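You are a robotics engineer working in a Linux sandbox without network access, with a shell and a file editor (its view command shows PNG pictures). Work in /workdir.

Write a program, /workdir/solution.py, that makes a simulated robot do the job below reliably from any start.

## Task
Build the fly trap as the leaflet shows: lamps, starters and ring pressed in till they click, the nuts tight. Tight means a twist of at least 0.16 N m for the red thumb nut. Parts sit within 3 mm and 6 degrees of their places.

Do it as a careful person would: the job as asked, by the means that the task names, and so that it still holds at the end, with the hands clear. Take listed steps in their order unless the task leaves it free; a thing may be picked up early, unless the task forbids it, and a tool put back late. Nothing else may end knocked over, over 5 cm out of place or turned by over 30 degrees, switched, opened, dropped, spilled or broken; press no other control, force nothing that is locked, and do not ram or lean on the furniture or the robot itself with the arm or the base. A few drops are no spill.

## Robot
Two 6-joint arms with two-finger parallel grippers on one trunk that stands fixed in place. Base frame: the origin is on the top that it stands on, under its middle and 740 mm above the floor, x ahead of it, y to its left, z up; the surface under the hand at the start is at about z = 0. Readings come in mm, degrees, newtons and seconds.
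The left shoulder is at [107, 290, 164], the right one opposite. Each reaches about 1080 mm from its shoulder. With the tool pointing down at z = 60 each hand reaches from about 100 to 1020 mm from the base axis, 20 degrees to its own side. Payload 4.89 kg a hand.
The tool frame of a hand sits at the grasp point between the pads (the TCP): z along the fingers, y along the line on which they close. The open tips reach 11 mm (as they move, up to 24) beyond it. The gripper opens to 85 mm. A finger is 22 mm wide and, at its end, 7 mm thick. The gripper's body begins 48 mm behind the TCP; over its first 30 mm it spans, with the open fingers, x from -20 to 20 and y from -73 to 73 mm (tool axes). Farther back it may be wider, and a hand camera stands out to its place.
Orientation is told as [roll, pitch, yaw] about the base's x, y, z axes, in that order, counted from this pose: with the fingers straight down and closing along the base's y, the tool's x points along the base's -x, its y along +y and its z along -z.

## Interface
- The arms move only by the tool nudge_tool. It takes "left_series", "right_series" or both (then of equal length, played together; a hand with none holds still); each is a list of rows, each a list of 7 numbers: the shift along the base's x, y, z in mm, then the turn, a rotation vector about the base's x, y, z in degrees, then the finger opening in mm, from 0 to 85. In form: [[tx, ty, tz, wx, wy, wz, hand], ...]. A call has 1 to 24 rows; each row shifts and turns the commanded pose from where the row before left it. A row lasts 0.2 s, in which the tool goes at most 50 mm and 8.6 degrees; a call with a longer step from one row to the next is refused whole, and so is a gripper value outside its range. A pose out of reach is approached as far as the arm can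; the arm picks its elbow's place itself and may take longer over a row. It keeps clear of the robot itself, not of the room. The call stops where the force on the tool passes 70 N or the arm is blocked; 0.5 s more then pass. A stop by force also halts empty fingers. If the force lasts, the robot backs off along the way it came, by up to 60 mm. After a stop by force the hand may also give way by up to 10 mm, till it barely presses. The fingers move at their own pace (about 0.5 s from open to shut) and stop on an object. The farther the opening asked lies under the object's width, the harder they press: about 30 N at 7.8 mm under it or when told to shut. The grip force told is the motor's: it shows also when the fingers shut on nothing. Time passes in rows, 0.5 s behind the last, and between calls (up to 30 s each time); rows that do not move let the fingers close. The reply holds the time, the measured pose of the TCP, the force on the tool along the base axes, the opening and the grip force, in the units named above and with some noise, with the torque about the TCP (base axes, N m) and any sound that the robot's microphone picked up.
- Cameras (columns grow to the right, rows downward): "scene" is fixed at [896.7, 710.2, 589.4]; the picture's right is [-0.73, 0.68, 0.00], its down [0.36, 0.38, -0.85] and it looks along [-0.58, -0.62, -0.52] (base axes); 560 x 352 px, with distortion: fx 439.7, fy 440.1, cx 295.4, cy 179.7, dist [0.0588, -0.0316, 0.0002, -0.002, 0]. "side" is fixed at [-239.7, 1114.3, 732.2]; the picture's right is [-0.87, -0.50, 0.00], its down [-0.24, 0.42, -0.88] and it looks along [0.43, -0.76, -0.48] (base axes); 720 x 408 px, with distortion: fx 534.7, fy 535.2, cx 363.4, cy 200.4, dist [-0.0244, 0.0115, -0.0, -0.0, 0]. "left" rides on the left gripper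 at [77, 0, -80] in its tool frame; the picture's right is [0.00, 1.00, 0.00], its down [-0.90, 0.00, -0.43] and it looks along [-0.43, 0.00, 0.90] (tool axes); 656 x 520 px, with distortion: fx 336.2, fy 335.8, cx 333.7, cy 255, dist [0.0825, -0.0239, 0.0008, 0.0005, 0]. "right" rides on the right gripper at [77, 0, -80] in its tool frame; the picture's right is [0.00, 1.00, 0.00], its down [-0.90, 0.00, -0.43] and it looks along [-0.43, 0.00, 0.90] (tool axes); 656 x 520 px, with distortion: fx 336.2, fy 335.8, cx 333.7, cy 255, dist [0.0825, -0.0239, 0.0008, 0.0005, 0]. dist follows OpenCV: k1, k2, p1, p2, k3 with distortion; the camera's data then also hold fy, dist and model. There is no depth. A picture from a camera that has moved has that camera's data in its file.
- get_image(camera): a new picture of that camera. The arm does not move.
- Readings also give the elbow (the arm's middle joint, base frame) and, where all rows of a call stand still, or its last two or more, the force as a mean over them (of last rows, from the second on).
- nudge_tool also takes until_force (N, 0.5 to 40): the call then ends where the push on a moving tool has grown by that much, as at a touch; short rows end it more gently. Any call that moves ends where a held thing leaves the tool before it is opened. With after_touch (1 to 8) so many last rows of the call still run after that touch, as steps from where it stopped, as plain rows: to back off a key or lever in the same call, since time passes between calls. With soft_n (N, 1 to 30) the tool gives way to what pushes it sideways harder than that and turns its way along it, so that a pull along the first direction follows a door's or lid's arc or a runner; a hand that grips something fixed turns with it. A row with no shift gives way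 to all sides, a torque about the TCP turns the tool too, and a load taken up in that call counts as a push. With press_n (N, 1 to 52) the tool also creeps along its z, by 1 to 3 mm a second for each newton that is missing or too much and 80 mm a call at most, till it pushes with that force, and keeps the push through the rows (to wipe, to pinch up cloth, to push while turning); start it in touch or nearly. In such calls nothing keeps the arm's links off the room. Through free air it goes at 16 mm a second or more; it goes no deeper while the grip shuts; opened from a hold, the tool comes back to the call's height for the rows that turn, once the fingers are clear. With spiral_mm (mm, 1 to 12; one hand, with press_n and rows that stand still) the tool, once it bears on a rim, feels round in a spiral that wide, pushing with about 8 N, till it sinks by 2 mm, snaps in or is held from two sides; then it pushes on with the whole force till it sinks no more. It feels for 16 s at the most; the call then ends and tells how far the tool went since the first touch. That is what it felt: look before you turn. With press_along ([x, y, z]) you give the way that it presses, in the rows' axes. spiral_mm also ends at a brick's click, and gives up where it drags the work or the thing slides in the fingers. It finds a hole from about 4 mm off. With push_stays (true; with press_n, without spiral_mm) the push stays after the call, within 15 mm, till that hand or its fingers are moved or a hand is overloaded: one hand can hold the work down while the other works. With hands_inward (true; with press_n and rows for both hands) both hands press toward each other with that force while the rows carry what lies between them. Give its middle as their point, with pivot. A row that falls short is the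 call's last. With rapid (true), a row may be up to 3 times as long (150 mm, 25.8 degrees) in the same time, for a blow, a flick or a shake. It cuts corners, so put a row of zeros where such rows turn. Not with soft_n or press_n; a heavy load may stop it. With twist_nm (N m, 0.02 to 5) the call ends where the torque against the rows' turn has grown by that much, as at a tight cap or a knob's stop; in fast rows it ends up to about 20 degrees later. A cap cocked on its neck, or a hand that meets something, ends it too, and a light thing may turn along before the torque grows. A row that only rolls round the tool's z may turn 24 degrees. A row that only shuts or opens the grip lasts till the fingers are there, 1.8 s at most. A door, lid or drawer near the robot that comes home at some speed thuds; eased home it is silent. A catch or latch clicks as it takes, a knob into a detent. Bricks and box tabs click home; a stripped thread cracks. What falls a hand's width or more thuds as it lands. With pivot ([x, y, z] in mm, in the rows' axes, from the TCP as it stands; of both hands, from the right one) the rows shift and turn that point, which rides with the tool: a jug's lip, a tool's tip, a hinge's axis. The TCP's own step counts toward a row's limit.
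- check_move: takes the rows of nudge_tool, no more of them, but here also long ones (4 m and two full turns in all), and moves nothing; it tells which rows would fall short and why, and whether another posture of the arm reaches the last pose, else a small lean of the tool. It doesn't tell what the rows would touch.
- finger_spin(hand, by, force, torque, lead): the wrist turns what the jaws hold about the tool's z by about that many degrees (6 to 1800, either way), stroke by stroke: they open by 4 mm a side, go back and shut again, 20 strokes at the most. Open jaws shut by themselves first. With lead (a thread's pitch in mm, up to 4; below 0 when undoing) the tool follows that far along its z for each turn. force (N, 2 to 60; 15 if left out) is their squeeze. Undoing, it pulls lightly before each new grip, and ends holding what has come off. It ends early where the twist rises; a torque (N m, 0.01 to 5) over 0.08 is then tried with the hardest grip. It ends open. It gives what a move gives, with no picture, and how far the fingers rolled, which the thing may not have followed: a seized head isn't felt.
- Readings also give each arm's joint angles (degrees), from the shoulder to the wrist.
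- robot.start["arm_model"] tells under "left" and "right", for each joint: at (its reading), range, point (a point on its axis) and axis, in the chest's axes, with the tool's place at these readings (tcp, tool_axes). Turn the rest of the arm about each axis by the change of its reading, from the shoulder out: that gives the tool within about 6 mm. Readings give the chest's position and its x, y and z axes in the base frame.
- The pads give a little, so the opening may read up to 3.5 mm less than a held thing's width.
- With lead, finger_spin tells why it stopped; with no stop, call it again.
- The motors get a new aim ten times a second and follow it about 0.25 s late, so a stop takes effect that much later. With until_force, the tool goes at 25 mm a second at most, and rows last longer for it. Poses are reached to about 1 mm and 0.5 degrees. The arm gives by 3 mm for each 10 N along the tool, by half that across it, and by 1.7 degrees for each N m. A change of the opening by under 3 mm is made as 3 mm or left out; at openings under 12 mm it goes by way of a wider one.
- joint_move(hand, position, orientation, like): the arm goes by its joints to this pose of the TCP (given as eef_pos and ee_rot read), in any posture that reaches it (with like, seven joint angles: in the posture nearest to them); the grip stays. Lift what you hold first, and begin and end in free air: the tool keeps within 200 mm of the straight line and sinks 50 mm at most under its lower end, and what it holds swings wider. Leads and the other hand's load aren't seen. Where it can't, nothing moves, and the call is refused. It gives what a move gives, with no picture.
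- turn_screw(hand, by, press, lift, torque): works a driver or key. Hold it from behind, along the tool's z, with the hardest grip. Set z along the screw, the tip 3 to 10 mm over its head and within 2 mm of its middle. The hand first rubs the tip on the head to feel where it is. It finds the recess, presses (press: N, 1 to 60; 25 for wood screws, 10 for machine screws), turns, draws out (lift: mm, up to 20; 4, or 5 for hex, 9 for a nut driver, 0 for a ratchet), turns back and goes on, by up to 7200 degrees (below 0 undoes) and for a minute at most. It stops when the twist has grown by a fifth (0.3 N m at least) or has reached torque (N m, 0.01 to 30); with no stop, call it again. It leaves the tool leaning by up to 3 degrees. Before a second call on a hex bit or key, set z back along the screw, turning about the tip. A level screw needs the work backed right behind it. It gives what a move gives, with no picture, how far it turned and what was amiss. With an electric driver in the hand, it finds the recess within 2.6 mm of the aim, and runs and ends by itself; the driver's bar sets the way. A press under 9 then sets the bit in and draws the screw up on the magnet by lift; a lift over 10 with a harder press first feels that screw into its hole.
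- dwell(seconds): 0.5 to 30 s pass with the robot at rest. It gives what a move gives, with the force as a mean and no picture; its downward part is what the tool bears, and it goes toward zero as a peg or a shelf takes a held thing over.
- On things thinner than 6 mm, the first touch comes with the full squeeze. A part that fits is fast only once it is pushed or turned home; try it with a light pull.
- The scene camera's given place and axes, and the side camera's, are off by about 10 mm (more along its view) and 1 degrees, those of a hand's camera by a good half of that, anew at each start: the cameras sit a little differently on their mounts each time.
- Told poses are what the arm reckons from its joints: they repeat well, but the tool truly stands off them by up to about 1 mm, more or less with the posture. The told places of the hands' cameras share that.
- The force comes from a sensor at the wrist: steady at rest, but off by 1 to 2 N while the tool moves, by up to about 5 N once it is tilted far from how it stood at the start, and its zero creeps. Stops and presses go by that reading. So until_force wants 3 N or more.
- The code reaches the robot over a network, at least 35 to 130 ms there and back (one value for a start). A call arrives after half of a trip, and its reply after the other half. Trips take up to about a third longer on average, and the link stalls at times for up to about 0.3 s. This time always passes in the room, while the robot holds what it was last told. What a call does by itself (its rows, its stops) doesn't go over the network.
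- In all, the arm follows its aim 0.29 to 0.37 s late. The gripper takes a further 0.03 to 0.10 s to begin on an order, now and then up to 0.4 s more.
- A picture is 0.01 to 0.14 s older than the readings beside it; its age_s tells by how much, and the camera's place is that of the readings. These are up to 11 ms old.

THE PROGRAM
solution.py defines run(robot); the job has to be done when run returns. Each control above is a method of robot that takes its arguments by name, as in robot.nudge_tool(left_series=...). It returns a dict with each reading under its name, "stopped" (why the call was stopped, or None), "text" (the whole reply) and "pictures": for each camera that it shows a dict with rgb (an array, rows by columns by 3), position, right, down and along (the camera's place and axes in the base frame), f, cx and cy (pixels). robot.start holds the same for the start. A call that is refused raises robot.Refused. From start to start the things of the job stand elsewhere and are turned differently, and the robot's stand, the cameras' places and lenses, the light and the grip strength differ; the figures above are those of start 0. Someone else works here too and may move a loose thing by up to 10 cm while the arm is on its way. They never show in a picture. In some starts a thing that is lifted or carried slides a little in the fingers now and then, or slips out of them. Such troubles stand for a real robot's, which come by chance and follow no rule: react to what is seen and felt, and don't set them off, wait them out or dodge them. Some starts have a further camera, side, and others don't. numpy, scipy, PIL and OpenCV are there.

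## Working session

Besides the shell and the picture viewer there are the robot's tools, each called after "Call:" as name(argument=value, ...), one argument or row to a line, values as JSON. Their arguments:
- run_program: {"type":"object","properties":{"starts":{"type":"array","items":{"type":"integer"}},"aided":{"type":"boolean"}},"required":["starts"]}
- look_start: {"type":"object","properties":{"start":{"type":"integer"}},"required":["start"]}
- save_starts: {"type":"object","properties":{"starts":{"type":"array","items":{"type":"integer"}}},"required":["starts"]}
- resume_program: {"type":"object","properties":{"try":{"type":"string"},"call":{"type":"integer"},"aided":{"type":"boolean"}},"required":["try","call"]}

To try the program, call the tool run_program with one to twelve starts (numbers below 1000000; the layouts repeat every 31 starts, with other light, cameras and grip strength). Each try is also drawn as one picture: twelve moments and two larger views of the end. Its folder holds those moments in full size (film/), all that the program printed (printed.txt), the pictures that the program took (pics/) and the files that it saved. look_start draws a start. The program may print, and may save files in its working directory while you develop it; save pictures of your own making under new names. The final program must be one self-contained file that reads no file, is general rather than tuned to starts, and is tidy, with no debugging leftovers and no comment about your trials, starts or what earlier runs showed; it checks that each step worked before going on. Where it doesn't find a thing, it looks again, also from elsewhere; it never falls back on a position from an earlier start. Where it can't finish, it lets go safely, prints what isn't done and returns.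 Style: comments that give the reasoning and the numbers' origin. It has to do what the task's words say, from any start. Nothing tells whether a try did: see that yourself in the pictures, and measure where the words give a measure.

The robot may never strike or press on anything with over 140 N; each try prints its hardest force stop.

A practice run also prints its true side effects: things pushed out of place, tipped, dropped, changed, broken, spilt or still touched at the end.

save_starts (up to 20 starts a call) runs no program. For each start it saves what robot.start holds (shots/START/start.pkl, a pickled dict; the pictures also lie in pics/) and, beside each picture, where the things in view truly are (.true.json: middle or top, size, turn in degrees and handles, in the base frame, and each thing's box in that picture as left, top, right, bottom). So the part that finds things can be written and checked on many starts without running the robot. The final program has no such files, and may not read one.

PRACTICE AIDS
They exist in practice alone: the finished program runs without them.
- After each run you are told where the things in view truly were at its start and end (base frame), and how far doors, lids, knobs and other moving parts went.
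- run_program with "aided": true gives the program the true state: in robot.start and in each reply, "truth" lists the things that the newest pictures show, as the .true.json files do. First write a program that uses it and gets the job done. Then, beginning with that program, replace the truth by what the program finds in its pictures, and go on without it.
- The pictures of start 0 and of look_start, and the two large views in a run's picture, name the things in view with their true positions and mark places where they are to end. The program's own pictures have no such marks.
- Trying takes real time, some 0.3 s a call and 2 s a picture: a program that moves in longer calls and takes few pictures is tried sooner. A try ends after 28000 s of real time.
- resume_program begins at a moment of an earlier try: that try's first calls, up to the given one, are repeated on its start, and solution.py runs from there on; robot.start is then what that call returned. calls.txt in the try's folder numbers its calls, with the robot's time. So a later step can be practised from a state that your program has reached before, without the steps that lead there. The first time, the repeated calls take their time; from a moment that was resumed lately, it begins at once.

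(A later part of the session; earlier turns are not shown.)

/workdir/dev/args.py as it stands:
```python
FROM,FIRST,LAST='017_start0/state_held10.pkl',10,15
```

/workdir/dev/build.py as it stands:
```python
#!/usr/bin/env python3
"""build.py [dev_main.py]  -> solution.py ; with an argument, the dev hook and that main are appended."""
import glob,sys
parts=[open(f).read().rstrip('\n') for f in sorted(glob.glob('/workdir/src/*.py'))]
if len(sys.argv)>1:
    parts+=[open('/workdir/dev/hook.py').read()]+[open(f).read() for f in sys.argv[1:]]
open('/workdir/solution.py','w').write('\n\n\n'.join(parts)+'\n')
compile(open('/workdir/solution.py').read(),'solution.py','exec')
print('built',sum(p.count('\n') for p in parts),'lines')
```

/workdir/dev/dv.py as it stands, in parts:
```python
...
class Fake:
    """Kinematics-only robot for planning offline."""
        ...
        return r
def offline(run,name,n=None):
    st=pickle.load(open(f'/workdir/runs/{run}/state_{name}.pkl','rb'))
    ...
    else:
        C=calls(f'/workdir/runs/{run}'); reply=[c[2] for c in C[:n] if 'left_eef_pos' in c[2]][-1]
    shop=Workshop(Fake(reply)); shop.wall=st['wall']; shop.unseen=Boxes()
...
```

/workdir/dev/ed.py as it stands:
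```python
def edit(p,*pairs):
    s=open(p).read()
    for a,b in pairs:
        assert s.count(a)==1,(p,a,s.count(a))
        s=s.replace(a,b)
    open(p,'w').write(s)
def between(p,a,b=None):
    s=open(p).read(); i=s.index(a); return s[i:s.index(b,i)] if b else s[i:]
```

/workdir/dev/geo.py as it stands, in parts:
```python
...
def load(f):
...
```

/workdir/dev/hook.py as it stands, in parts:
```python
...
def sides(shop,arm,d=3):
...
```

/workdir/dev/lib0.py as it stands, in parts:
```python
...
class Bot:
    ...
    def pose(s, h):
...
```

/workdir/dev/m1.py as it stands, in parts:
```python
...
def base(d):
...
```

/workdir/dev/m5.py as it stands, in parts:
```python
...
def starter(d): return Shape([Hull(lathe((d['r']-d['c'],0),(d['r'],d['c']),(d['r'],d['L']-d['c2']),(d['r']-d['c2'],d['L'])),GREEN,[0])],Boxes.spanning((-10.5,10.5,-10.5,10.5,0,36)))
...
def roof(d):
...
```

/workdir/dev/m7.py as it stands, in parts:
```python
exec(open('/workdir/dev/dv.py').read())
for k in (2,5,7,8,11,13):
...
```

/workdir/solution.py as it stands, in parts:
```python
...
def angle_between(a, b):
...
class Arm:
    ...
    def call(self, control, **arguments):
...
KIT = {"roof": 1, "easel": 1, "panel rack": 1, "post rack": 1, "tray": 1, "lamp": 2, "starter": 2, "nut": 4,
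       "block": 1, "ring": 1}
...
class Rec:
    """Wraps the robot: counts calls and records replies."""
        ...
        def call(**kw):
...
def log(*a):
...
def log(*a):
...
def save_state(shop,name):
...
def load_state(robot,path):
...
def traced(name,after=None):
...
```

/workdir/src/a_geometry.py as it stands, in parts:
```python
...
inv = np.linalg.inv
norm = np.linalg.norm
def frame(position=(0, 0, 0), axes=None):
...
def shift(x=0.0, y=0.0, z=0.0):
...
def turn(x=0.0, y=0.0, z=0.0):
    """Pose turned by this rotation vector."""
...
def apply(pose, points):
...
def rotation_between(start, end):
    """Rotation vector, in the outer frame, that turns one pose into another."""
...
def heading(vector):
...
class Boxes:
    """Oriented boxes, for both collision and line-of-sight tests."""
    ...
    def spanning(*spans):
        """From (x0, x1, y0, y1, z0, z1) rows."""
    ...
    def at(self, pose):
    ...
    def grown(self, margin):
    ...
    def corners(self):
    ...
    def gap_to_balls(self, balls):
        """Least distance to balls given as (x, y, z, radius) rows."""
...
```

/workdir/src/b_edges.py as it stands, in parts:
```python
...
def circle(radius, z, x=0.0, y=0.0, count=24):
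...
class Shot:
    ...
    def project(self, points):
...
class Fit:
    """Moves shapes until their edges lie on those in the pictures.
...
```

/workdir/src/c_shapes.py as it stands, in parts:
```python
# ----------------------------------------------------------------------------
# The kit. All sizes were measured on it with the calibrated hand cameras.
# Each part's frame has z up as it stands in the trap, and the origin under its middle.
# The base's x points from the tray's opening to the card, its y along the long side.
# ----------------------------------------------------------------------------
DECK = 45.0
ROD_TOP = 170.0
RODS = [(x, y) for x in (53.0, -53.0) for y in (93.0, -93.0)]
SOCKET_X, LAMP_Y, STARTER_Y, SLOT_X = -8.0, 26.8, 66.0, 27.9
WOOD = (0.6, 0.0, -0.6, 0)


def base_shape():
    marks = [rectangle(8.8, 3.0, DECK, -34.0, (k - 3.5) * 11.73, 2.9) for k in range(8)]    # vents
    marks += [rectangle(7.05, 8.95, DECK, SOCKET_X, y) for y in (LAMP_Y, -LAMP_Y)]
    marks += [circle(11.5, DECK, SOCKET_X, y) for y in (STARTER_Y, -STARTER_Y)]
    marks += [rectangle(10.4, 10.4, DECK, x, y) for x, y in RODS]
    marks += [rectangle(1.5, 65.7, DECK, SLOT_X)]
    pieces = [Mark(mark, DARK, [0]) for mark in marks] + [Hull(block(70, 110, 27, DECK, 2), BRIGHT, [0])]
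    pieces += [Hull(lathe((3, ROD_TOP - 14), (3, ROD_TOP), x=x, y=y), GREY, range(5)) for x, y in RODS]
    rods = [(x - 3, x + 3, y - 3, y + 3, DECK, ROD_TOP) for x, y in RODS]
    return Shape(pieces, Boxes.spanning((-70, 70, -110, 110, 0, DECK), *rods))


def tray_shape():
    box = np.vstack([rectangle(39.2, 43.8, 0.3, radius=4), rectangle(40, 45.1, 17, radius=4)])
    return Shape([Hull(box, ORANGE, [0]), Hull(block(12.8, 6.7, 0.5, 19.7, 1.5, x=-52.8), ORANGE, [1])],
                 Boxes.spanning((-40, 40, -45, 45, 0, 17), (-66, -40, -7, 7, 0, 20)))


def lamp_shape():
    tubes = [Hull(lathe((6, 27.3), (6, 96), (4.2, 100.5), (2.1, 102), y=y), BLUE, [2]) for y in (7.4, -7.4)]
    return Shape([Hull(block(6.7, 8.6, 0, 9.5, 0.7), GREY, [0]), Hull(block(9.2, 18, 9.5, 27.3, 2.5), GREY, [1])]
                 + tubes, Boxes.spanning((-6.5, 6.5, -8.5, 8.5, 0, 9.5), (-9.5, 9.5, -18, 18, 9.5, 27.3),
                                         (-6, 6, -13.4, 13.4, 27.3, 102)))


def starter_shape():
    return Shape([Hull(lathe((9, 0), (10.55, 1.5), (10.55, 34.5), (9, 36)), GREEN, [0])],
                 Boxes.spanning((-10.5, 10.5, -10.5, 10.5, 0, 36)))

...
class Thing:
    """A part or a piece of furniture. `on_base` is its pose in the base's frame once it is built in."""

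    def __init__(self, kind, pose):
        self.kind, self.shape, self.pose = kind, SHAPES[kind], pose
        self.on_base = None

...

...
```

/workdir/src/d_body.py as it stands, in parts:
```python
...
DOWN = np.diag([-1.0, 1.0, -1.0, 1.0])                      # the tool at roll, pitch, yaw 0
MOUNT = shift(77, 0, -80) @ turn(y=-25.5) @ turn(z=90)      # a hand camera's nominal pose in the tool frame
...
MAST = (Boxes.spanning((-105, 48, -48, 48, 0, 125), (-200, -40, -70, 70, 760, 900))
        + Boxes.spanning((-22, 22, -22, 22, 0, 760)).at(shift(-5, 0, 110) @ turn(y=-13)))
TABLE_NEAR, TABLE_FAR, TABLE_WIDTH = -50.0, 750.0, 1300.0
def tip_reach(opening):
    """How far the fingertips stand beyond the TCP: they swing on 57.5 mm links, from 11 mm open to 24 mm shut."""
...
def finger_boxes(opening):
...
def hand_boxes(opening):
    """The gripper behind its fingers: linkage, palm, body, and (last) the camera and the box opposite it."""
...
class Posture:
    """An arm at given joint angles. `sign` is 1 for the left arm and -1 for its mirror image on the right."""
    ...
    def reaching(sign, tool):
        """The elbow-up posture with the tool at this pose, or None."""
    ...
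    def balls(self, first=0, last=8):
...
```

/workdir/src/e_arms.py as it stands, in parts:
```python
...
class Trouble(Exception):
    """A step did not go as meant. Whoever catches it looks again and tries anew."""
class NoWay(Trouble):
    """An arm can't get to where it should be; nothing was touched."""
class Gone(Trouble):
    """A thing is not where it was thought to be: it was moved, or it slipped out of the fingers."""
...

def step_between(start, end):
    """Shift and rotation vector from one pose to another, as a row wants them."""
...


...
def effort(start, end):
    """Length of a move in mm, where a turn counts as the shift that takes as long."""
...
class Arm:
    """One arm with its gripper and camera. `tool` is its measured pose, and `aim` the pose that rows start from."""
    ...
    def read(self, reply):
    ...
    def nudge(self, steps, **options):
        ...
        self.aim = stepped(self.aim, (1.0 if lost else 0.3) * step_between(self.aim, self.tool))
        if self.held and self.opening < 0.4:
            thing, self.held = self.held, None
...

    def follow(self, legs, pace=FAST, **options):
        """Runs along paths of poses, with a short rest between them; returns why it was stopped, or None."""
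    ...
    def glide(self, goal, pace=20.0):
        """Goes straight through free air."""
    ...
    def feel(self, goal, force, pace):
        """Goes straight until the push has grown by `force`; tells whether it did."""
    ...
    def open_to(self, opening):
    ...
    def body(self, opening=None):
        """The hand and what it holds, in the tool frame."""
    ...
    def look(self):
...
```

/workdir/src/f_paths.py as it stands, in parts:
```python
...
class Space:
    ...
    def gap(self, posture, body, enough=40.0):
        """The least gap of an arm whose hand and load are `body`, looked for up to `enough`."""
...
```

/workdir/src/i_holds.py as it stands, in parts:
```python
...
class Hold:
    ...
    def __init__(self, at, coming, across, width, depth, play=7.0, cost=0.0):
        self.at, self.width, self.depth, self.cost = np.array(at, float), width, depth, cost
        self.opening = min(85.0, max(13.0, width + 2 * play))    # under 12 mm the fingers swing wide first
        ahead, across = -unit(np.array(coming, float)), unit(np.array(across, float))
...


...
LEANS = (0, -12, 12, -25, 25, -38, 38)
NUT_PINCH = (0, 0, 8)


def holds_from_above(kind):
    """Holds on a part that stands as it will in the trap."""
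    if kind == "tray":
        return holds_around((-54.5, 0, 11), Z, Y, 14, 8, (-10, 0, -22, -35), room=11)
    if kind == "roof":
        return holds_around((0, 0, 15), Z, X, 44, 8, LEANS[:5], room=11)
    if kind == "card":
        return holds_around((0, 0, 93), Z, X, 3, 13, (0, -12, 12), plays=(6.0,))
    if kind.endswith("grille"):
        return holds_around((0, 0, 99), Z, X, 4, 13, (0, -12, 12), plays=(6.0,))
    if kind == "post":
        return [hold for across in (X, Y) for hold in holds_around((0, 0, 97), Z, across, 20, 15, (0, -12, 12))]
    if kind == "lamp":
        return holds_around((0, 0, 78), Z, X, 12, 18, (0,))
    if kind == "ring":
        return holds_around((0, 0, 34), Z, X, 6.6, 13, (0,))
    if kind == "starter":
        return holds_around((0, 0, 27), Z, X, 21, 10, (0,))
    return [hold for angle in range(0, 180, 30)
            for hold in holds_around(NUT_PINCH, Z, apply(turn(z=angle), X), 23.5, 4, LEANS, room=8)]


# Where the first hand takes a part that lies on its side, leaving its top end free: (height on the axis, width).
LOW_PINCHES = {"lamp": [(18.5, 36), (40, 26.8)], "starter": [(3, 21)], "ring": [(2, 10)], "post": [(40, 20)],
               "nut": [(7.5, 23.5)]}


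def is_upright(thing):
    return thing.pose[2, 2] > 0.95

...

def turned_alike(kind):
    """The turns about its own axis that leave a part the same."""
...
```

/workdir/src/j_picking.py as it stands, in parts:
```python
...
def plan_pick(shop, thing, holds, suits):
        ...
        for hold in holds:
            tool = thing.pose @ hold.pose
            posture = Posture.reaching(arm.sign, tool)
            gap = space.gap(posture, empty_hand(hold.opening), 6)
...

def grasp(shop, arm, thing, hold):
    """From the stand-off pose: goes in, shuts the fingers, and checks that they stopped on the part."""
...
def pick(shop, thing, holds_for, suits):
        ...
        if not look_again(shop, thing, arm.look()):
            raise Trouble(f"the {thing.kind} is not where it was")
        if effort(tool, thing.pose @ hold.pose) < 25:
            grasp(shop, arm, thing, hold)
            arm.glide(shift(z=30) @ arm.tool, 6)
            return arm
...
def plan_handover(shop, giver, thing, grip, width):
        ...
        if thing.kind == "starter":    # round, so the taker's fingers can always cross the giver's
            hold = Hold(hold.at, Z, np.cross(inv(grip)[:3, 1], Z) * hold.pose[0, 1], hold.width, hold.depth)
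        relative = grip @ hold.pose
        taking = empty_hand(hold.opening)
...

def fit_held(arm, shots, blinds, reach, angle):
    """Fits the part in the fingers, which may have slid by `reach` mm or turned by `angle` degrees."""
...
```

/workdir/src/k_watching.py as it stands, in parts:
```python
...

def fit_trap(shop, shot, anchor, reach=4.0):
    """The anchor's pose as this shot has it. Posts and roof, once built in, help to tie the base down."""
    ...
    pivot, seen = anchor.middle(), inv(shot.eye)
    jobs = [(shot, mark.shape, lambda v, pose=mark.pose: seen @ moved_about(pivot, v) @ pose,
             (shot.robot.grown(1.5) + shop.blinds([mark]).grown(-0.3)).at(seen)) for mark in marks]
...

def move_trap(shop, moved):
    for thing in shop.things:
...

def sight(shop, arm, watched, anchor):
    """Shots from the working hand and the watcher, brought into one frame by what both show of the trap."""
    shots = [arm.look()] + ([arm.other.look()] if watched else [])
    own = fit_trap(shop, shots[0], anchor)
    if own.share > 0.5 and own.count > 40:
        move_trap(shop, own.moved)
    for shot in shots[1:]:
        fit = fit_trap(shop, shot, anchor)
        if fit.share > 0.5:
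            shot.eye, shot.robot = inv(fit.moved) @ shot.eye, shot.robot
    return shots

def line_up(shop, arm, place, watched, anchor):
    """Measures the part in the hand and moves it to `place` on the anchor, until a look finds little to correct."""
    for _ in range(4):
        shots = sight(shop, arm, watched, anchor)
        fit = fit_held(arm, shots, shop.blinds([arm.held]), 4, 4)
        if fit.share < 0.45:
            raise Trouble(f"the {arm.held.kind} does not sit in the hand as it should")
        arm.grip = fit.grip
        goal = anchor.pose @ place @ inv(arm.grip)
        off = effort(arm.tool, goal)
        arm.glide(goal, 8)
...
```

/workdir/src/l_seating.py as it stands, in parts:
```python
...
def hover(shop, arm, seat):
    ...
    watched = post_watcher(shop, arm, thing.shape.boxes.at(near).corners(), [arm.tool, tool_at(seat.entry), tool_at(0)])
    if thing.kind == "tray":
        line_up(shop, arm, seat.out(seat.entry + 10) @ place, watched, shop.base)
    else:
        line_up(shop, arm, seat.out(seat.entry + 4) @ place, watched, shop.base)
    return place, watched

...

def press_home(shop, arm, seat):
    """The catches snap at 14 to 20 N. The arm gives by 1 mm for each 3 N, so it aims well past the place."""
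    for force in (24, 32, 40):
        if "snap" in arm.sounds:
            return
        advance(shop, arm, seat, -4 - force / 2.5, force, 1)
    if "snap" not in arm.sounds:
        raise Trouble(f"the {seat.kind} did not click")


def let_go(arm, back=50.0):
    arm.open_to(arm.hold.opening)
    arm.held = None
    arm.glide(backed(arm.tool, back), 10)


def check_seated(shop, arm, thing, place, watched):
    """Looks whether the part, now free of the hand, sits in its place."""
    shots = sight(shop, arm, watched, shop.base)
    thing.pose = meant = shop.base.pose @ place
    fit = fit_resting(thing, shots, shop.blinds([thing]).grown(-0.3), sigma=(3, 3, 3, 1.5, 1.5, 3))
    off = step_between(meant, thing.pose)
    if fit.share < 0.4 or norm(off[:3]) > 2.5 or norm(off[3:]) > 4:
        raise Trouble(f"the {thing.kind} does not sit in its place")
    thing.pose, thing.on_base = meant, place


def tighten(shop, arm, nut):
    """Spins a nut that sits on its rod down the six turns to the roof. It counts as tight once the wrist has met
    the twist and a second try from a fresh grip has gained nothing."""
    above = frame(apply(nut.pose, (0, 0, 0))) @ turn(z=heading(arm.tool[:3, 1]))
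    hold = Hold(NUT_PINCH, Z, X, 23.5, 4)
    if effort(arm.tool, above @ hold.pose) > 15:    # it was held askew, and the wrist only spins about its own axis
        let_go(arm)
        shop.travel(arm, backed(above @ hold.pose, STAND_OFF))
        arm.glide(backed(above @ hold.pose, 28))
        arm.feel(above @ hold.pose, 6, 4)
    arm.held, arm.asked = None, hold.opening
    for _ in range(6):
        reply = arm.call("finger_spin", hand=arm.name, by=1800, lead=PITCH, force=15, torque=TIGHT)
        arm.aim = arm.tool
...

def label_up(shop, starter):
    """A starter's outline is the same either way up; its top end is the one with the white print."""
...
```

```bash
cd /workdir && python - <<'EOF'
exec(open('dev/ed.py').read())
edit('src/e_arms.py',("if self.held and self.opening < 0.4:","if self.held and self.opening < 0.3 * self.hold.width:"))

# ---- holds
edit('src/i_holds.py',
('''        self.opening = min(85.0''','''        self.for_fitting = False    # whether the part can be put in its place like this
        self.opening = min(85.0'''),
(between('src/i_holds.py','def holds_from_above','# Where the first hand'),'''def holds_from_above(kind):
    """Holds on a part that stands as it will in the trap."""
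    if kind == "tray":
        holds = holds_around((-54.5, 0, 11), Z, Y, 14, 8, (-10, 0, -22, -35), room=11)
    elif kind == "roof":
        holds = holds_around((0, 0, 15), Z, X, 44, 8, LEANS[:5], room=11)
    elif kind == "card":
        holds = holds_around((0, 0, 93), Z, X, 3, 13, LEANS[:3], plays=(6.0,))
    elif kind.endswith("grille"):
        holds = holds_around((0, 0, 99), Z, X, 4, 13, LEANS[:3], plays=(6.0,))
    elif kind == "post":
        holds = [hold for across in (X, Y) for hold in holds_around((0, 0, 97), Z, across, 20, 15, LEANS[:3])]
    elif kind == "lamp":
        holds = holds_around((0, 0, 78), Z, X, 12, 18, (0,))
    elif kind == "ring":
        holds = holds_around((0, 0, 34), Z, X, 6.6, 13, (0,))
    elif kind == "starter":
        holds = holds_around((0, 0, 27), Z, X, 21, 10, (0,))
    elif kind == "block":
        holds = [hold for across in (X, Y) for hold in holds_around((0, 0, 12), Z, across, 39, 8, LEANS, room=12)]
    else:
        holds = [hold for angle in range(0, 180, 30)
                 for hold in holds_around(NUT_PINCH, Z, apply(turn(z=angle), X), 23.5, 4, LEANS, room=9)]
    for hold in holds:
        hold.for_fitting = True
    return holds


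'''),
("NUT_PINCH = (0, 0, 8)","NUT_PINCH = (0, 0, 9)"),
('''               "nut": [(7.5, 23.5)]}
''','''               "nut": [(7.5, 23.5)]}
# Further places, good enough to carry it to a better spot.
OTHER_PINCHES = {"lamp": [(60, 26.8)], "starter": [(18, 21), (32, 21)], "ring": [(33, 34.4)], "post": [(70, 20)]}
'''),
('''def turned_alike(''','''def holds_for_passing(thing):
    return holds_from_the_side(thing, LOW_PINCHES[thing.kind])


def holds_for_carrying(thing):
    if is_upright(thing):
        return holds_from_above(thing.kind)
    return holds_from_the_side(thing, OTHER_PINCHES.get(thing.kind, []) + LOW_PINCHES[thing.kind])


def turned_alike('''))

# ---- picking
edit('src/j_picking.py',
('''            raise Trouble(f"the {thing.kind} is not where it was")
''','''            raise Gone(thing, "is not where it was")
'''),
('''        if effort(tool, thing.pose @ hold.pose) < 25:
            grasp(shop, arm, thing, hold)
''','''        if thing.kind in ("nut", "starter") and is_upright(thing):    # round, so the fit's turn means nothing
            thing.pose = frame(thing.pose[:3, 3], axes)
        if effort(tool, thing.pose @ hold.pose) < 25:
            grasp(arm, thing, hold)
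'''),
('''        tool = thing.pose @ hold.pose
        if not look_again''','''        tool, axes = thing.pose @ hold.pose, thing.pose[:3, :3]
        if not look_again'''),
("def grasp(shop, arm, thing, hold):","def grasp(arm, thing, hold):"),
('''            hold = Hold(hold.at, Z, np.cross(inv(grip)[:3, 1], Z) * hold.pose[0, 1], hold.width, hold.depth)
''','''            hold.pose = turn(z=heading(inv(grip)[:3, 1]) + 90) @ hold.pose
'''),
(between('src/j_picking.py','def fit_held'),'''def fit_held(arm, shots, blinds, reach, angle, turned=0.0):
    """Fits the part in the fingers, which may have slid by `reach` mm, and turned by `angle` about `turned`."""
    grip = squared(arm.grip, arm.hold)
    pinch = apply(grip, arm.hold.at)
    grip = moved_about(pinch, (0, 0, 0, 0, turned, 0)) @ grip
    jobs = [(shot, arm.held.shape, lambda v, seen=inv(shot.eye) @ arm.tool: seen @ moved_about(pinch, v) @ grip,
             (shot.robot.grown(1.0) + blinds).at(inv(shot.eye))) for shot in shots]
    fit = Fit(jobs, (reach / 2, 0.2, reach / 2, 0.05, angle / 3, 0.15),
              {0: (reach, reach / 8), 2: (reach, reach / 8), 4: (angle, angle / 6)})
    fit.grip = moved_about(pinch, fit.values) @ grip
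    return fit


def measure_grip(shop, arm, shots):
    """Finds how the part sits in the fingers now. A slide that spoils the plans made so far is a trouble."""
    blinds = shop.blinds([arm.held])
    fit = fit_held(arm, shots, blinds, 4, 4)
    if fit.share < 0.85:
        wide = max((fit_held(arm, shots, blinds, 14, 7, turned) for turned in (0, -12, 12, -24, 24)),
                   key=lambda other: other.share)
        fit = wide if wide.share > fit.share + 0.1 else fit
    if fit.share < 0.45:
        raise Trouble(f"the {arm.held.kind} does not sit in the hand as it should")
    slid = effort(arm.grip @ frame(arm.hold.at), fit.grip @ frame(arm.hold.at))
    arm.grip, arm.held.pose = fit.grip, arm.tool @ fit.grip
    if slid > 30:
        raise Trouble(f"the {arm.held.kind} has turned in the fingers")


def hand_over(shop, giver):
    """The other hand takes the part by its top end; returns that arm."""
    thing, taker = giver.held, giver.other
    plan = plan_handover(shop, giver, thing, giver.grip, giver.hold.width)
    if not plan:
        raise NoWay(f"the hands can't meet to pass the {thing.kind}")
    tool, hold = plan
    if taker.tool[2, 3] < 330:    # down there it would be shut in under the giver
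        shop.park(taker)
    shop.travel(giver, tool)
    taker.asked = hold.opening
    if not shop.go(taker, Posture.reaching(taker.sign, backed(thing.pose @ hold.pose, 40))):
        raise NoWay(f"no way to the {thing.kind} in the other hand")
    shots = [giver.look(), taker.look()]
    measure_grip(shop, giver, shots)
    # The two arms disagree by a millimetre or two, so the taker goes by its own eye.
    seen = Thing(thing.kind, thing.pose)
    if fit_resting(seen, shots[1:], Boxes(), 3, 0, (2, 2, 2, 1, 1, 1)).share < 0.4:
        raise Trouble(f"the {thing.kind} can't be made out in the other hand")
    grasp(taker, seen, hold)
    giver.held, taker.held = None, thing
    giver.open_to(giver.hold.opening)
    giver.glide(backed(giver.tool, STAND_OFF), 12)
    return taker
'''))

edit('src/k_watching.py',
('''        shots = sight(shop, arm, watched, anchor)
        fit = fit_held(arm, shots, shop.blinds([arm.held]), 4, 4)
        if fit.share < 0.45:
            raise Trouble(f"the {arm.held.kind} does not sit in the hand as it should")
        arm.grip = fit.grip
        goal = anchor.pose @ place @ inv(arm.grip)
''','''        measure_grip(shop, arm, sight(shop, arm, watched))
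        goal = shop.base.pose @ place @ inv(arm.grip)
'''),
('''def line_up(shop, arm, place, watched, anchor):
    """Measures the part in the hand and moves it to `place` on the anchor, until''','''def line_up(shop, arm, place, watched):
    """Measures the part in the hand and moves it to `place` on the base, until'''),
(between('src/k_watching.py','def fit_trap','    jobs = [(shot, mark'),'''def fit_trap(shop, shot, reach=4.0):
    """The trap's pose as this shot has it. Posts and roof, once built in, help to tie the base down."""
    marks = [shop.base] + [thing for thing in shop.things if thing.kind in ("post", "roof") and thing.on_base is not None]
    pivot, seen = shop.base.middle(), inv(shot.eye)
'''),
("def sight(shop, arm, watched, anchor):","def sight(shop, arm, watched):"),
("fit_trap(shop, shots[0], anchor)","fit_trap(shop, shots[0])"),
("fit_trap(shop, shot, anchor)","fit_trap(shop, shot)"),
("shot.eye, shot.robot = inv(fit.moved) @ shot.eye, shot.robot","shot.eye = inv(fit.moved) @ shot.eye"))

edit('src/l_seating.py',
('''    if thing.kind == "tray":
        line_up(shop, arm, seat.out(seat.entry + 10) @ place, watched, shop.base)
    else:
        line_up(shop, arm, seat.out(seat.entry + 4) @ place, watched, shop.base)
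''','''    line_up(shop, arm, seat.out(seat.entry + (10 if thing.kind == "tray" else 4)) @ place, watched)
'''),
(between('src/l_seating.py','def check_seated','def tighten'),'''def check_seated(shop, arm, thing, place, watched):
    """Looks whether the part, now free of the hand, sits in its place; where in doubt, from other sides too."""
    def further_looks():
        for azimuth in (30, -120, 150, -60):
            shot = close_look(shop, thing.boxes().corners(), [azimuth, azimuth + 30], (35, 20), (280, 350), [thing])
            if shot:
                place_trap(shop, shot)
                yield [shot]

    for shots in itertools.chain([sight(shop, arm, watched)], further_looks()):
        thing.pose = meant = shop.base.pose @ place
        fit = fit_resting(thing, shots, shop.blinds([thing]).grown(-0.3), sigma=(3, 3, 3, 1.5, 1.5, 3))
        off, thing.pose = step_between(meant, thing.pose), meant
        if fit.share > 0.45 and fit.count >= 12 and norm(off[:3]) < 2.5 and norm(off[3:]) < 4:
            thing.on_base = place
            return
    raise Gone(thing, "does not sit in its place")


'''),
(between('src/l_seating.py','def label_up'),''))
s=open('src/l_seating.py').read().rstrip('\n')+'\n'; open('src/l_seating.py','w').write(s)
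edit('src/k_watching.py',
(between('src/k_watching.py','def move_trap','    for shot in shots[1:]'),'''def place_trap(shop, shot):
    """The trap stands loose and shifts a little under the work, so each look corrects its pose."""
    fit = fit_trap(shop, shot)
    if fit.share > 0.5 and fit.count > 40:
        for thing in shop.things:
            if thing is shop.base or thing.on_base is not None:
                thing.pose = fit.moved @ thing.pose


def sight(shop, arm, watched):
    """Shots from the working hand and the watcher, brought into one frame by what both show of the trap."""
    shots = [arm.look()] + ([arm.other.look()] if watched else [])
    place_trap(shop, shots[0])
'''))

open('src/m_clearing.py','w').write('''# ----------------------------------------------------------------------------
# Making room, and finding what has strayed
# ----------------------------------------------------------------------------
# What the tray and the fingers on its handle sweep in front of the base.
LANE = Boxes.spanning((-166, -70, -50, 50, 0, 30), (-205, -166, -32, 32, 0, 30))


def loose(shop, kind=None):
    """The things that aren't built in, or those of one kind."""
    return [thing for thing in shop.things if thing.on_base is None and thing is not shop.base
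            and kind in (None, thing.kind)]


def spots_near(shop, thing, pose, room, reserved, yaws=(0,)):
    """Poses on the table around this one, nearest first, where the thing has so much room on all sides."""
    taken = sum((other.boxes() for other in shop.standing([thing])), MAST + reserved)
    columns = np.vstack([arm.posture.balls(0, 1) for arm in shop.arms])
    middle = apply(pose @ inv(thing.pose), thing.middle())
    steps = np.r_[-300:-40:20, -40:41:5, 60:301:20]
    for dx, dy in sorted(itertools.product(steps, steps), key=lambda step: math.hypot(*step)):
        if 60 < middle[0] + dx < TABLE_FAR - 60 and 80 < middle[1] + dy - shop.wall < TABLE_WIDTH - 80:
            for yaw in yaws:
                spot = moved_about(middle, (dx, dy, 0, 0, 0, yaw)) @ pose
                boxes = thing.shape.boxes.at(spot)
                if boxes.gap(taken, room + 1) >= room and boxes.gap_to_balls(columns) >= room:
                    yield spot


def set_down(shop, arm, spots):
    """Sets the held thing down on the first of these spots that the hand can get to."""
    thing = arm.held
    space = shop.space(arm, other_gives_way=True, top=-5.0)
    for spot in spots:
        tool = spot @ inv(arm.grip)
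        way = [shift(z=30) @ tool, tool, backed(tool, STAND_OFF)]
        if all(space.gap(Posture.reaching(arm.sign, pose), empty_hand(arm.hold.opening), 4) > 2 for pose in way):
            try:
                shop.travel(arm, way[0], then=way[1:])
            except NoWay:
                continue
            arm.glide(shift(z=12) @ tool)
            arm.feel(shift(z=-3) @ tool, 4, 1)
            let_go(arm)
            thing.pose = spot
            return
    raise NoWay(f"there is no spot to set the {thing.kind} down")


def drag(shop, thing, reserved):
    """Slides a thing that leaves the fingers no room: the shut fingertips press on it and draw it into the open."""
    others = sum((other.boxes() for other in shop.standing([thing])), MAST)
    columns = np.vstack([arm.posture.balls(0, 1) for arm in shop.arms])
    wall = Boxes.spanning((-900, 1500, -1200, shop.wall, 0, 1500))
    top = np.r_[thing.middle()[:2], thing.boxes().corners()[:, 2].max()]

    def room(move):
        boxes = thing.boxes().at(move)
        return min(boxes.gap(others + wall, 60), boxes.gap_to_balls(columns))

    moves = [turn(z=angle)[:3, 0] * length for angle in range(0, 360, 15) for length in (35, 60, 90)]
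    moves = [move for move in moves if TABLE_NEAR + 90 < top[0] + move[0] < TABLE_FAR - 60
             and top[1] + move[1] < shop.wall + TABLE_WIDTH - 80
             and min(room(frame(part * move)) for part in (0.25, 0.5, 0.75)) > min(room(STANDING), 3) - 0.5]
    moves.sort(key=lambda move: norm(move) / 6 - min(room(frame(move)), 2 * thing.boxes().at(frame(move)).gap(reserved)))
    for move, lean, side, yaw, arm in itertools.product(moves[:4], (0, 15, 30), range(0, 360, 45), range(0, 360, 45),
                                                        sorted(shop.arms, key=lambda arm: -arm.sign * top[1])):
        if side and not lean:
            continue
        tool = frame(top) @ turn(*(lean * turn(z=side)[:3, 0])) @ turn(z=yaw) @ DOWN @ shift(z=-tip_reach(0))
        way = [shift(z=STAND_OFF) @ tool, tool, frame(move / 2) @ tool, frame(move) @ tool, frame(move + 40 * Z) @ tool]
        space = shop.space(arm, [thing], other_gives_way=True, top=-5.0)
        if all(space.gap(Posture.reaching(arm.sign, pose), empty_hand(0), 4) > 3 for pose in way):
            arm.asked = 0.0
            try:
                shop.travel(arm, way[0], then=way[1:])
            except NoWay:
                continue
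            arm.glide(shift(z=15) @ tool)
            arm.feel(shift(z=-8) @ tool, 4, 1.5)
            arm.follow([[arm.aim, frame(move) @ arm.aim]], 4, press_n=5, press_along=[0, 0, -1])
            arm.glide(shift(z=40) @ arm.tool, 8)
            thing.pose = frame(move) @ thing.pose
            return
    raise NoWay(f"the {thing.kind} can't be got out from where it lies")


def move_aside(shop, thing, reserved, will_do=lambda: True):
    """Brings a thing to a free spot outside what is reserved, such that `will_do` holds with it lying there."""
    def good_spots():
        for spot in itertools.islice(spots_near(shop, thing, start, 35, reserved, yaws), 0, 600, 7):
            thing.pose = spot
            if will_do():
                yield spot

    start, yaws = thing.pose, (0,) if thing.kind == "block" else (0, 60, -60, 120, -120, 180)
    spots = list(itertools.islice(good_spots(), 8))
    thing.pose = start
    try:
        arm = pick(shop, thing, holds_for_carrying, lambda arm, hold: any(
            Posture.reaching(arm.sign, spot @ hold.pose) for spot in spots))
    except NoWay:
        drag(shop, thing, reserved)
        find_again(shop, thing)
        return
    set_down(shop, arm, itertools.chain(spots, spots_near(shop, thing, start, 20, reserved)))


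def find_again(shop, thing):
    """Looks for a thing that has moved: first around where it was last known, then all over the table."""
    shop.things.remove(thing)
    x, y = thing.middle()[:2]
    around = (x - 200, x + 200, y - 200, y + 200)
    nearby = (close_look(shop, [(x, y, 60)], [azimuth, azimuth + 45, azimuth - 45], (10, 25), (380, 460))
              for azimuth in (0, 90, -90))
    shots = []
    try:
        for shot in itertools.chain(nearby, (view(shop, arm, eye) for arm, eye in lookouts(shop))):
            shots += [shot] * bool(shot)
            found = shot and find(thing.kind, 1, shots, shop.things, around if len(shots) < 3 else shop.table())
            if found:
                thing.pose = found[0].pose
                return
    finally:
        shop.things.append(thing)
    raise Lost(f"the {thing.kind} is nowhere to be seen")
''')

open('src/n_job.py','w').write('''# ----------------------------------------------------------------------------
# The job
# ----------------------------------------------------------------------------
TRIES = 8


def label_up(shop, starter):
    """A starter's outline is the same either way up; its top end is the one with the white print."""
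    for end, outward in ((36, 1), (0, -1)):
        facing = heading(-outward * starter.pose[:3, 2])
        spots = np.vstack([circle(radius, end, count=round(10 * radius)) for radius in np.arange(0.5, 8, 0.5)])
        shot = close_look(shop, apply(starter.pose, spots[::40]), [facing, facing + 25, facing - 25], (50, 40, 30),
                          (190, 240, 300), [starter])
        if shot:
            if not look_again(shop, starter, shot):
                raise Gone(starter, "is not where it was")
            colours = shot.colours(shot.project(apply(starter.pose, spots))[None])[0]
            # Red over green is about 0.4 on the bare green, and 0.75 on the print.
            paleness = colours[:, 0] / np.maximum(colours[:, 1], 0.02)
            if (np.percentile(paleness, 97) - np.median(paleness) > 0.12) != (end > 0):
                starter.pose = starter.pose @ shift(z=36) @ turn(y=180)
            return
    raise NoWay("neither end of the starter can be seen")


def how_to_take(shop, thing, seat):
    """The holds and the test that picking needs: a standing part goes straight in, a lying one changes hands."""
    if is_upright(thing):
        return (lambda part: holds_from_above(part.kind),
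                lambda arm, hold: ways_in(shop, arm, thing, seat, inv(hold.pose), hold.opening))
    return holds_for_passing, lambda arm, hold: plan_handover(shop, arm, thing, inv(hold.pose), hold.width)


def take(shop, seat):
    """Picks up a part for this seat and returns the arm. If none can be taken as it lies, one is moved first."""
    parts = loose(shop, seat.kind)
    for thing in parts:
        try:
            if thing.kind == "starter":
                label_up(shop, thing)
            return pick(shop, thing, *how_to_take(shop, thing, seat))
        except NoWay:
            continue

    def can_be_taken():
        holds_for, suits = how_to_take(shop, parts[0], seat)
        return any(plan_pick(shop, parts[0], [hold for hold in holds_for(parts[0]) if hold.cost < 1.5], suits))

    move_aside(shop, parts[0], LANE.at(shop.base.pose), can_be_taken)
    raise Trouble(f"the {seat.kind} had to be moved first")


def clear_lane(shop):
    """Moves what lies in the tray's way."""
    lane = LANE.at(shop.base.pose)
    for thing in loose(shop):
        if thing.kind != "tray" and thing.kind in LOOKS and thing.boxes().gap(lane) < 1:
            move_aside(shop, thing, lane)


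def holder(shop):
    return next((arm for arm in shop.arms if arm.held), None)


def build_in(shop, seat):
    """Takes the step up from whatever state an earlier try left."""
    arm = holder(shop)
    if arm and arm.held.kind != seat.kind:
        set_down(shop, arm, spots_near(shop, arm.held, arm.held.rested, 20, LANE.at(shop.base.pose)))
        arm = None
    if not arm:
        if seat.kind == "tray":
            clear_lane(shop)
        arm = take(shop, seat)
    if not arm.hold.for_fitting:
        arm = hand_over(shop, arm)
    put_in(shop, arm, seat)


def put_back(shop, block, home):
    """The wooden block is no part of the trap, so it ends where it stood, or as near as the tray's handle lets it."""
    arm = holder(shop)
    if not arm and norm(block.pose[:2, 3] - home[:2, 3]) < 30:
        return
    alike = [home @ turn(z=angle) for angle in range(0, 360, 90)]
    home = min(alike, key=lambda pose: norm(rotation_between(pose, block.pose)))
    spots = list(itertools.islice(spots_near(shop, block, home, 4, Boxes()), 60))
    arm = arm or pick(shop, block, holds_for_carrying, lambda arm, hold: any(
        shop.space(arm, [block], True, -5.0).gap(Posture.reaching(arm.sign, spot @ hold.pose),
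                                                 empty_hand(hold.opening), 4) > 2 for spot in spots[:20]))
    set_down(shop, arm, spots)


def draw_back(shop, arm, seat):
    """After a trouble: out of the seat and off whatever the hand is close to, gently, so that it can travel again."""
    if arm.held and arm.held.kind == seat.kind and still_out(shop, arm, seat) < seat.entry + 15:
        out = seat.out(seat.entry + 15 - still_out(shop, arm, seat))[:3, 3] * abs(seat.away)
        if effort(frame(arm.held.pose[:3, 3]), shop.base.pose @ frame(seat.pose[:3, 3])) < seat.entry + 30:
            arm.feel(frame(shop.base.pose[:3, :3] @ out) @ arm.aim, 8, 4)
    for _ in range(3):
        space = shop.space(arm)
        if space.gap(arm.posture, arm.body()) > 3:
            return
        ways = [backed(arm.tool, 25), shift(z=25) @ arm.tool]
        arm.feel(max(ways, key=lambda way: space.gap(Posture.reaching(arm.sign, way), arm.body())), 10, 4)


def insist(shop, seat, step, *arguments):
    """Runs a step until it works. After a trouble the hands draw back, and what has strayed is looked for."""
    strayed = None
    for attempt in range(TRIES):
        try:
            for arm in shop.arms * bool(attempt):
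                draw_back(shop, arm, seat)
            if strayed:
                find_again(shop, strayed)
                strayed = None
            return step(shop, *arguments)
        except Trouble as trouble:
            print(f"{seat.kind}: {trouble}")
            strayed = trouble.thing if isinstance(trouble, Gone) else strayed
    raise Lost(f"the {seat.kind} did not go in within {TRIES} tries")


def clear_hands(shop):
    """Sets down what a hand still holds and lifts both arms out of the way."""
    for arm in shop.arms:
        try:
            if arm.held:
                lowest = arm.held.boxes().corners()[:, 2].min()
                set_down(shop, arm, spots_near(shop, arm.held, shift(z=-lowest) @ arm.held.pose, 20, Boxes()))
            shop.park(arm)
        except Trouble as trouble:
            print(f"the {arm.name} hand could not be cleared: {trouble}")


def run(robot):
    shop, done = Workshop(robot), 0
    try:
        survey(shop)
        homes = [(block, block.pose) for block in loose(shop, "block")]
        for seat in SEATS:
            insist(shop, seat, build_in, seat)
            done += 1
            for block, home in homes * (seat.kind == "tray"):
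                insist(shop, seat, put_back, block, home)
        print("The fly trap is built.")
    except (Trouble, Lost) as trouble:
        print(f"Stopped: {trouble}. Not done: {', '.join(seat.kind for seat in SEATS[done:])}.")
    clear_hands(shop)
''')
edit('src/e_arms.py',('''def step_between(''','''class Lost(Exception):
    """Trying again won't help."""


def step_between('''))
edit('src/j_picking.py',('''            grasp(arm, thing, hold)
''','''            thing.rested = thing.pose
            grasp(arm, thing, hold)
'''))
edit('src/c_shapes.py',('''is its pose in the base's frame once it is built in."""''','''is its pose in the base's frame once it is built in,
    and `rested` the pose from which it was last picked up."""'''),("self.on_base = None","self.on_base = self.rested = None"))
EOF
grep -n "Hold(hold.at\|hold.pose = turn" src/*.py
```

```text
src/j_picking.py:100:            hold.pose = turn(z=heading(inv(grip)[:3, 1]) + 90) @ hold.pose
```

```bash
cd /workdir && python - <<'EOF'
exec(open('dev/ed.py').read())
p='src/l_seating.py'
edit(p,(between(p,'def press_home'),'''def press_home(shop, arm, seat):
    """Tells whether the catch snapped, which takes 14 to 20 N. The arm gives by 1 mm for each 3 N, so it aims
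    well past the place."""
    for force in (24, 32, 40):
        if "snap" not in arm.sounds:
            advance(shop, arm, seat, -4 - force / 2.5, force, 1)
    return "snap" in arm.sounds


def let_go(arm, back=50.0):
    arm.held = None
    arm.open_to(arm.hold.opening)
    arm.glide(backed(arm.tool, back), 10)


def take_again(shop, arm, thing):
    """Grips a part that stands in its seat, squarely from above."""
    hold = min(holds_from_above(thing.kind), key=lambda hold: 200 * hold.cost + effort(arm.tool, thing.pose @ hold.pose))
    arm.asked = hold.opening
    shop.travel(arm, backed(thing.pose @ hold.pose, 45))
    grasp(arm, thing, hold)


def tighten(shop, arm):
    """Spins a nut that sits on its rod down the six turns to the roof. Tells whether it is tight: the wrist has met
    the twist, and another try from a fresh grip has gained nothing."""
    nut = arm.held
    if angle_between(arm.tool[:3, 2], -Z) > 3:    # the wrist only spins about its own axis
        let_go(arm)
        nut.pose = frame(nut.pose[:3, 3]) @ turn(z=heading(arm.tool[:3, 1]))
        take_again(shop, arm, nut)
    arm.held = None
    for _ in range(6):
        reply = arm.call("finger_spin", hand=arm.name, by=1800, lead=PITCH, force=15, torque=TIGHT)
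        arm.aim, why = arm.tool, reply["stopped"] or ""
        if why and ("twist" not in why or reply["fingers rolled"] < 20):
            return "twist" in why
    return False


def look_at_seat(shop, arm, thing, seat, place, watched):
    """How far out of its place the part stands, now that the hand has left it. In doubt, other sides are tried."""
    def further_looks():
        for azimuth in (30, -120, 150, -60):
            shot = close_look(shop, thing.boxes().corners(), [azimuth, azimuth + 30], (35, 20), (280, 350), [thing])
            if shot:
                place_trap(shop, shot)
                yield [shot]

    for shots in itertools.chain([sight(shop, arm, watched)], further_looks()):
        meant, best, best_share = shop.base.pose @ place, None, 0.45
        for out in (0, 4, 8):
            thing.pose = shop.base.pose @ frame(seat.away * out) @ place
            fit = fit_resting(thing, shots, shop.blinds([thing]).grown(-0.3), sigma=(2, 2, 2, 1.5, 1.5, 3))
            off = step_between(meant, thing.pose)
            out = off[:3] @ meant[:3, :3] @ place[:3, :3].T @ seat.away
            if fit.share > best_share and fit.count >= 12 and norm(off[:3]) < abs(out) + 2 and norm(off[3:]) < 4.5:
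                best, best_share = out, fit.share + 0.1
        thing.pose = shop.base.pose @ frame(seat.away * (best or 0.0)) @ place
        if best is not None:
            return best
    raise Gone(thing, "does not sit in its place")


def put_in(shop, arm, seat):
    """Brings the held part home, lets go and checks it. One that still stands proud is gripped again."""
    thing = arm.held
    place, watched = hover(shop, arm, seat)
    arm.sounds = ""
    for attempt in range(3):
        if attempt:
            take_again(shop, arm, thing)
        slide_home(shop, arm, seat, place)
        fast = tighten(shop, arm) if seat.kind == "nut" else not seat.clicks or press_home(shop, arm, seat)
        let_go(arm)
        if look_at_seat(shop, arm, thing, seat, place, watched and not attempt) < 2.5 and fast:
            thing.pose, thing.on_base = shop.base.pose @ place, place
            return
    raise Lost(f"the {seat.kind} does not go home")
'''))
edit('src/n_job.py',
(between('src/n_job.py','    if arm.held and arm.held.kind == seat.kind and still_out','    for _ in range(3):'),
'''    if arm.held and arm.held.kind == seat.kind:
        out = still_out(shop, arm, seat)
        line = apply(shop.base.pose, seat.pose[:3, 3] + out * seat.away)
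        if out < seat.entry + 12 and norm(arm.held.pose[:3, 3] - line) < 15:
            arm.feel(frame(shop.base.pose[:3, :3] @ seat.away * (seat.entry + 15 - out)) @ arm.aim, 6, 4)
'''))
EOF
cat > dev/main.py <<'EOF'
# dev main: the real run(), logged; SPIN=False leaves the nuts loose on the rods; FROM resumes a state
_run=run
def print(*a,**k):
    if k.get('file'): return __import__('builtins').print(*a,**k)
    log('PRINT',*a); __import__('builtins').print(*a)
_insist=insist
def insist(shop,seat,step,*a):
    global SHOP; SHOP=shop
    k=SEATS.index(seat); log('SEAT',k,seat.kind,step.__name__,'real',round(_tm.time()-T0))
    if k>=LAST: raise Lost('dev stop')
    if step.__name__=='build_in': save_state(shop,f'before{k}')
    def logged(*b):
        try: return step(*b)
        except Trouble:
            log(' / '.join(f'{f.name}:{f.lineno}' for f in _tb.extract_tb(_sys.exc_info()[2])[1:])); save_state(shop,f'trouble{REC.n}'); raise
    return _insist(shop,seat,logged,*a)
_survey=survey
def survey(shop):
    _survey(shop); log('wall',shop.wall,'base',shop.base.pose[:3,3],heading(shop.base.pose[:3,0]))
    for t in shop.things[1:]:
        if t.kind in KIT or 'board' in t.kind: log('  ',t.kind,t.middle().round())
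traced('look_at_seat',lambda r,*a: log(f'  seat out {r:.1f}'))
traced('find_again',lambda r,shop,t: log('  found',t.kind,t.middle(),t.pose[2,:3]))
traced('set_down',lambda r,shop,arm,*a: log('  set down',arm.name,arm.tool[:3,3]))
traced('drag',lambda r,shop,t,*a: log('  dragged',t.kind,t.middle()))
traced('hand_over',lambda r,shop,*a: log('  handed to',r.name,r.opening))
if not SPIN:
    def tighten(shop,arm): return True
    _las=look_at_seat
    def look_at_seat(shop,arm,thing,seat,*a): return _las(shop,arm,thing,seat,*a)-7*(seat.kind=='nut')
T0=_tm.time()
def run(robot):
    global REC,SEATS
    try:
        if FROM:
            shop=load_state(robot,FROM)
            try:
                for seat in SEATS[FIRST:]: insist(shop,seat,build_in,seat)
            except (Trouble,Lost) as t: print('Stopped',t)
            clear_hands(shop)
        else:
            REC=Rec(robot); _run(REC)
    except Exception: log(_tb.format_exc()[-1500:]); print('CRASH')
    log('END real',round(_tm.time()-T0))
EOF
echo "FROM,FIRST,LAST,SPIN=None,0,99,False" > dev/args.py; python dev/build.py dev/args.py dev/main.py && python -m pyflakes solution.py 2>/dev/null | head -20; nproc; free -g | head -2
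```

```text
built 2308 lines
2
               total        used        free      shared  buff/cache   available
Mem:               3           0           3           0           0           3
```

```bash
cd /workdir && cat > dev/dry.py <<'EOF'
"""Planner-only dry run: python dev/dry.py RUN STATE [first seat] ; vision is stubbed, the robot is kinematic."""
exec(open('/workdir/dev/dv.py').read())
import time,traceback,types
_print=print; V=False; NOTES=[]
def print(*a): NOTES.append(' '.join(map(str,a))); V and _print(*a)
class Fit:
    def __init__(s,jobs,sigma,sweep=None,start=None): s.values=np.zeros(len(sigma)); s.share=0.95; s.count=100
def _look(self):
    s=types.SimpleNamespace(eye=self.tool@MOUNT,tool=self.tool,opening=self.opening)
    s.robot=(self.posture.boxes()[:5]+self.other.posture.boxes()+(finger_boxes(self.opening)+hand_boxes(self.opening)[:-1]).at(self.tool)+empty_hand(self.other.opening).at(self.other.tool))
    s.project=lambda p:p[:,:2]; s.colours=lambda p:np.ones((1,p.shape[1],3))*np.where(np.arange(p.shape[1])%10==0,2,1)[None,:,None]**np.array([LABEL(),0,0])
    return s
Arm.look=_look
RNG=np.random.default_rng(0)
def LABEL(): return int(RNG.integers(2))
_grasp=grasp
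def grasp(arm,thing,hold):
    setattr(arm.robot,arm.name+'_width',hold.width); _grasp(arm,thing,hold)
_drag=drag
def drag(shop,thing,r):
    shop.left.robot.left_width=shop.left.robot.right_width=0; _drag(shop,thing,r); print('dragged',thing.kind,thing.middle())
def advance(shop,arm,seat,to,force,pace):
    out=still_out(shop,arm,seat); stop=0 if force>20 else seat.bears
    if force>20: arm.sounds+='snap'
    if out>max(to,stop)+0.01: arm.follow([[arm.aim,frame(shop.base.pose[:3,:3]@seat.away*(max(to,stop)-out))@arm.aim]],8)
    return to<stop
def find_again(shop,thing): pass
Fake.finger_spin=lambda s,**k: dict(s.start,**{'stopped':'twist','fingers rolled':0})
_set=set_down
def set_down(shop,arm,spots):
    t=arm.held; _set(shop,arm,spots); print('moved',t.kind,'from',t.rested[:2,3].round(),'to',t.pose[:2,3].round())
_nudge=Arm.nudge; WORST=[]
def _n2(self,steps,**o):
    r=_nudge(self,steps,**o)
    if Posture.reaching(self.sign,self.tool) is None: print('UNREACHABLE',self.name,self.tool[:3,3],[f.name for f in traceback.extract_stack()[-6:-1]])
    return r
Arm.nudge=_n2
def dry(shop,first=0,last=99):
    NOTES.clear(); t0=time.time(); k=first
    for a in shop.arms: setattr(a.robot,a.name+'_width',a.hold.width if a.held else 0)
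    try:
        homes=[(b,b.pose) for b in loose(shop,'block')]
        for k,seat in list(enumerate(SEATS))[first:last]:
            t=time.time(); insist(shop,seat,build_in,seat)
            for b,h in homes*(k==0): insist(shop,seat,put_back,b,h)
            if time.time()-t>15: print(f'slow {k} {seat.kind} {time.time()-t:.0f}s')
            V and _print(k,seat.kind,round(time.time()-t,1))
        clear_hands(shop); ok=True
    except (Trouble,Lost) as t: print('STOP',k,t); ok=False
    return ok,round(time.time()-t0),shop.left.robot.rows//5,list(NOTES)
if __name__=='__main__':
    V=True
    _print(dry(offline(sys.argv[1],sys.argv[2]),*map(int,sys.argv[3:])))
EOF
ls runs/009_start0/*.pkl; python - <<'EOF'
import pickle
st=pickle.load(open('/workdir/runs/009_start0/state_survey.pkl','rb')); print(st.keys(),st['n'])
EOF
sed -i 's/^def offline(run,name,n=None):/def offline(run,name,n=None):/' dev/dv.py; python - <<'EOF'
s=open('/workdir/dev/dv.py').read()
s=s.replace("reply=[c[2] for c in C[:n] if","reply=[c[2] for c in C[:n or st['n']] if")
open('/workdir/dev/dv.py','w').write(s)
EOF
python dev/dry.py 009_start0 survey 2>&1 | tail -40
```

```text
runs/009_start0/calls.pkl
runs/009_start0/shots.pkl
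runs/009_start0/state_survey.pkl
runs/009_start0/state_tray_hover.pkl
dict_keys(['n', 'wall', 'things', 'arms']) 52
0 tray 0.5
1 lamp 1.2
2 lamp 1.4
3 starter 0.8
4 starter 0.8
5 card 0.4
6 post 0.5
7 post 0.4
8 post 0.9
9 post 0.6
10 wide grille 0.4
11 wide grille 0.3
12 narrow grille 0.4
13 narrow grille 0.4
14 roof 1.1
15 nut 0.6
slow 16 nut 17s
16 nut 17.2
17 nut 2.7
18 nut 8.1
19 ring 2.8
(True, 42, 537, ['slow 16 nut 17s'])
```

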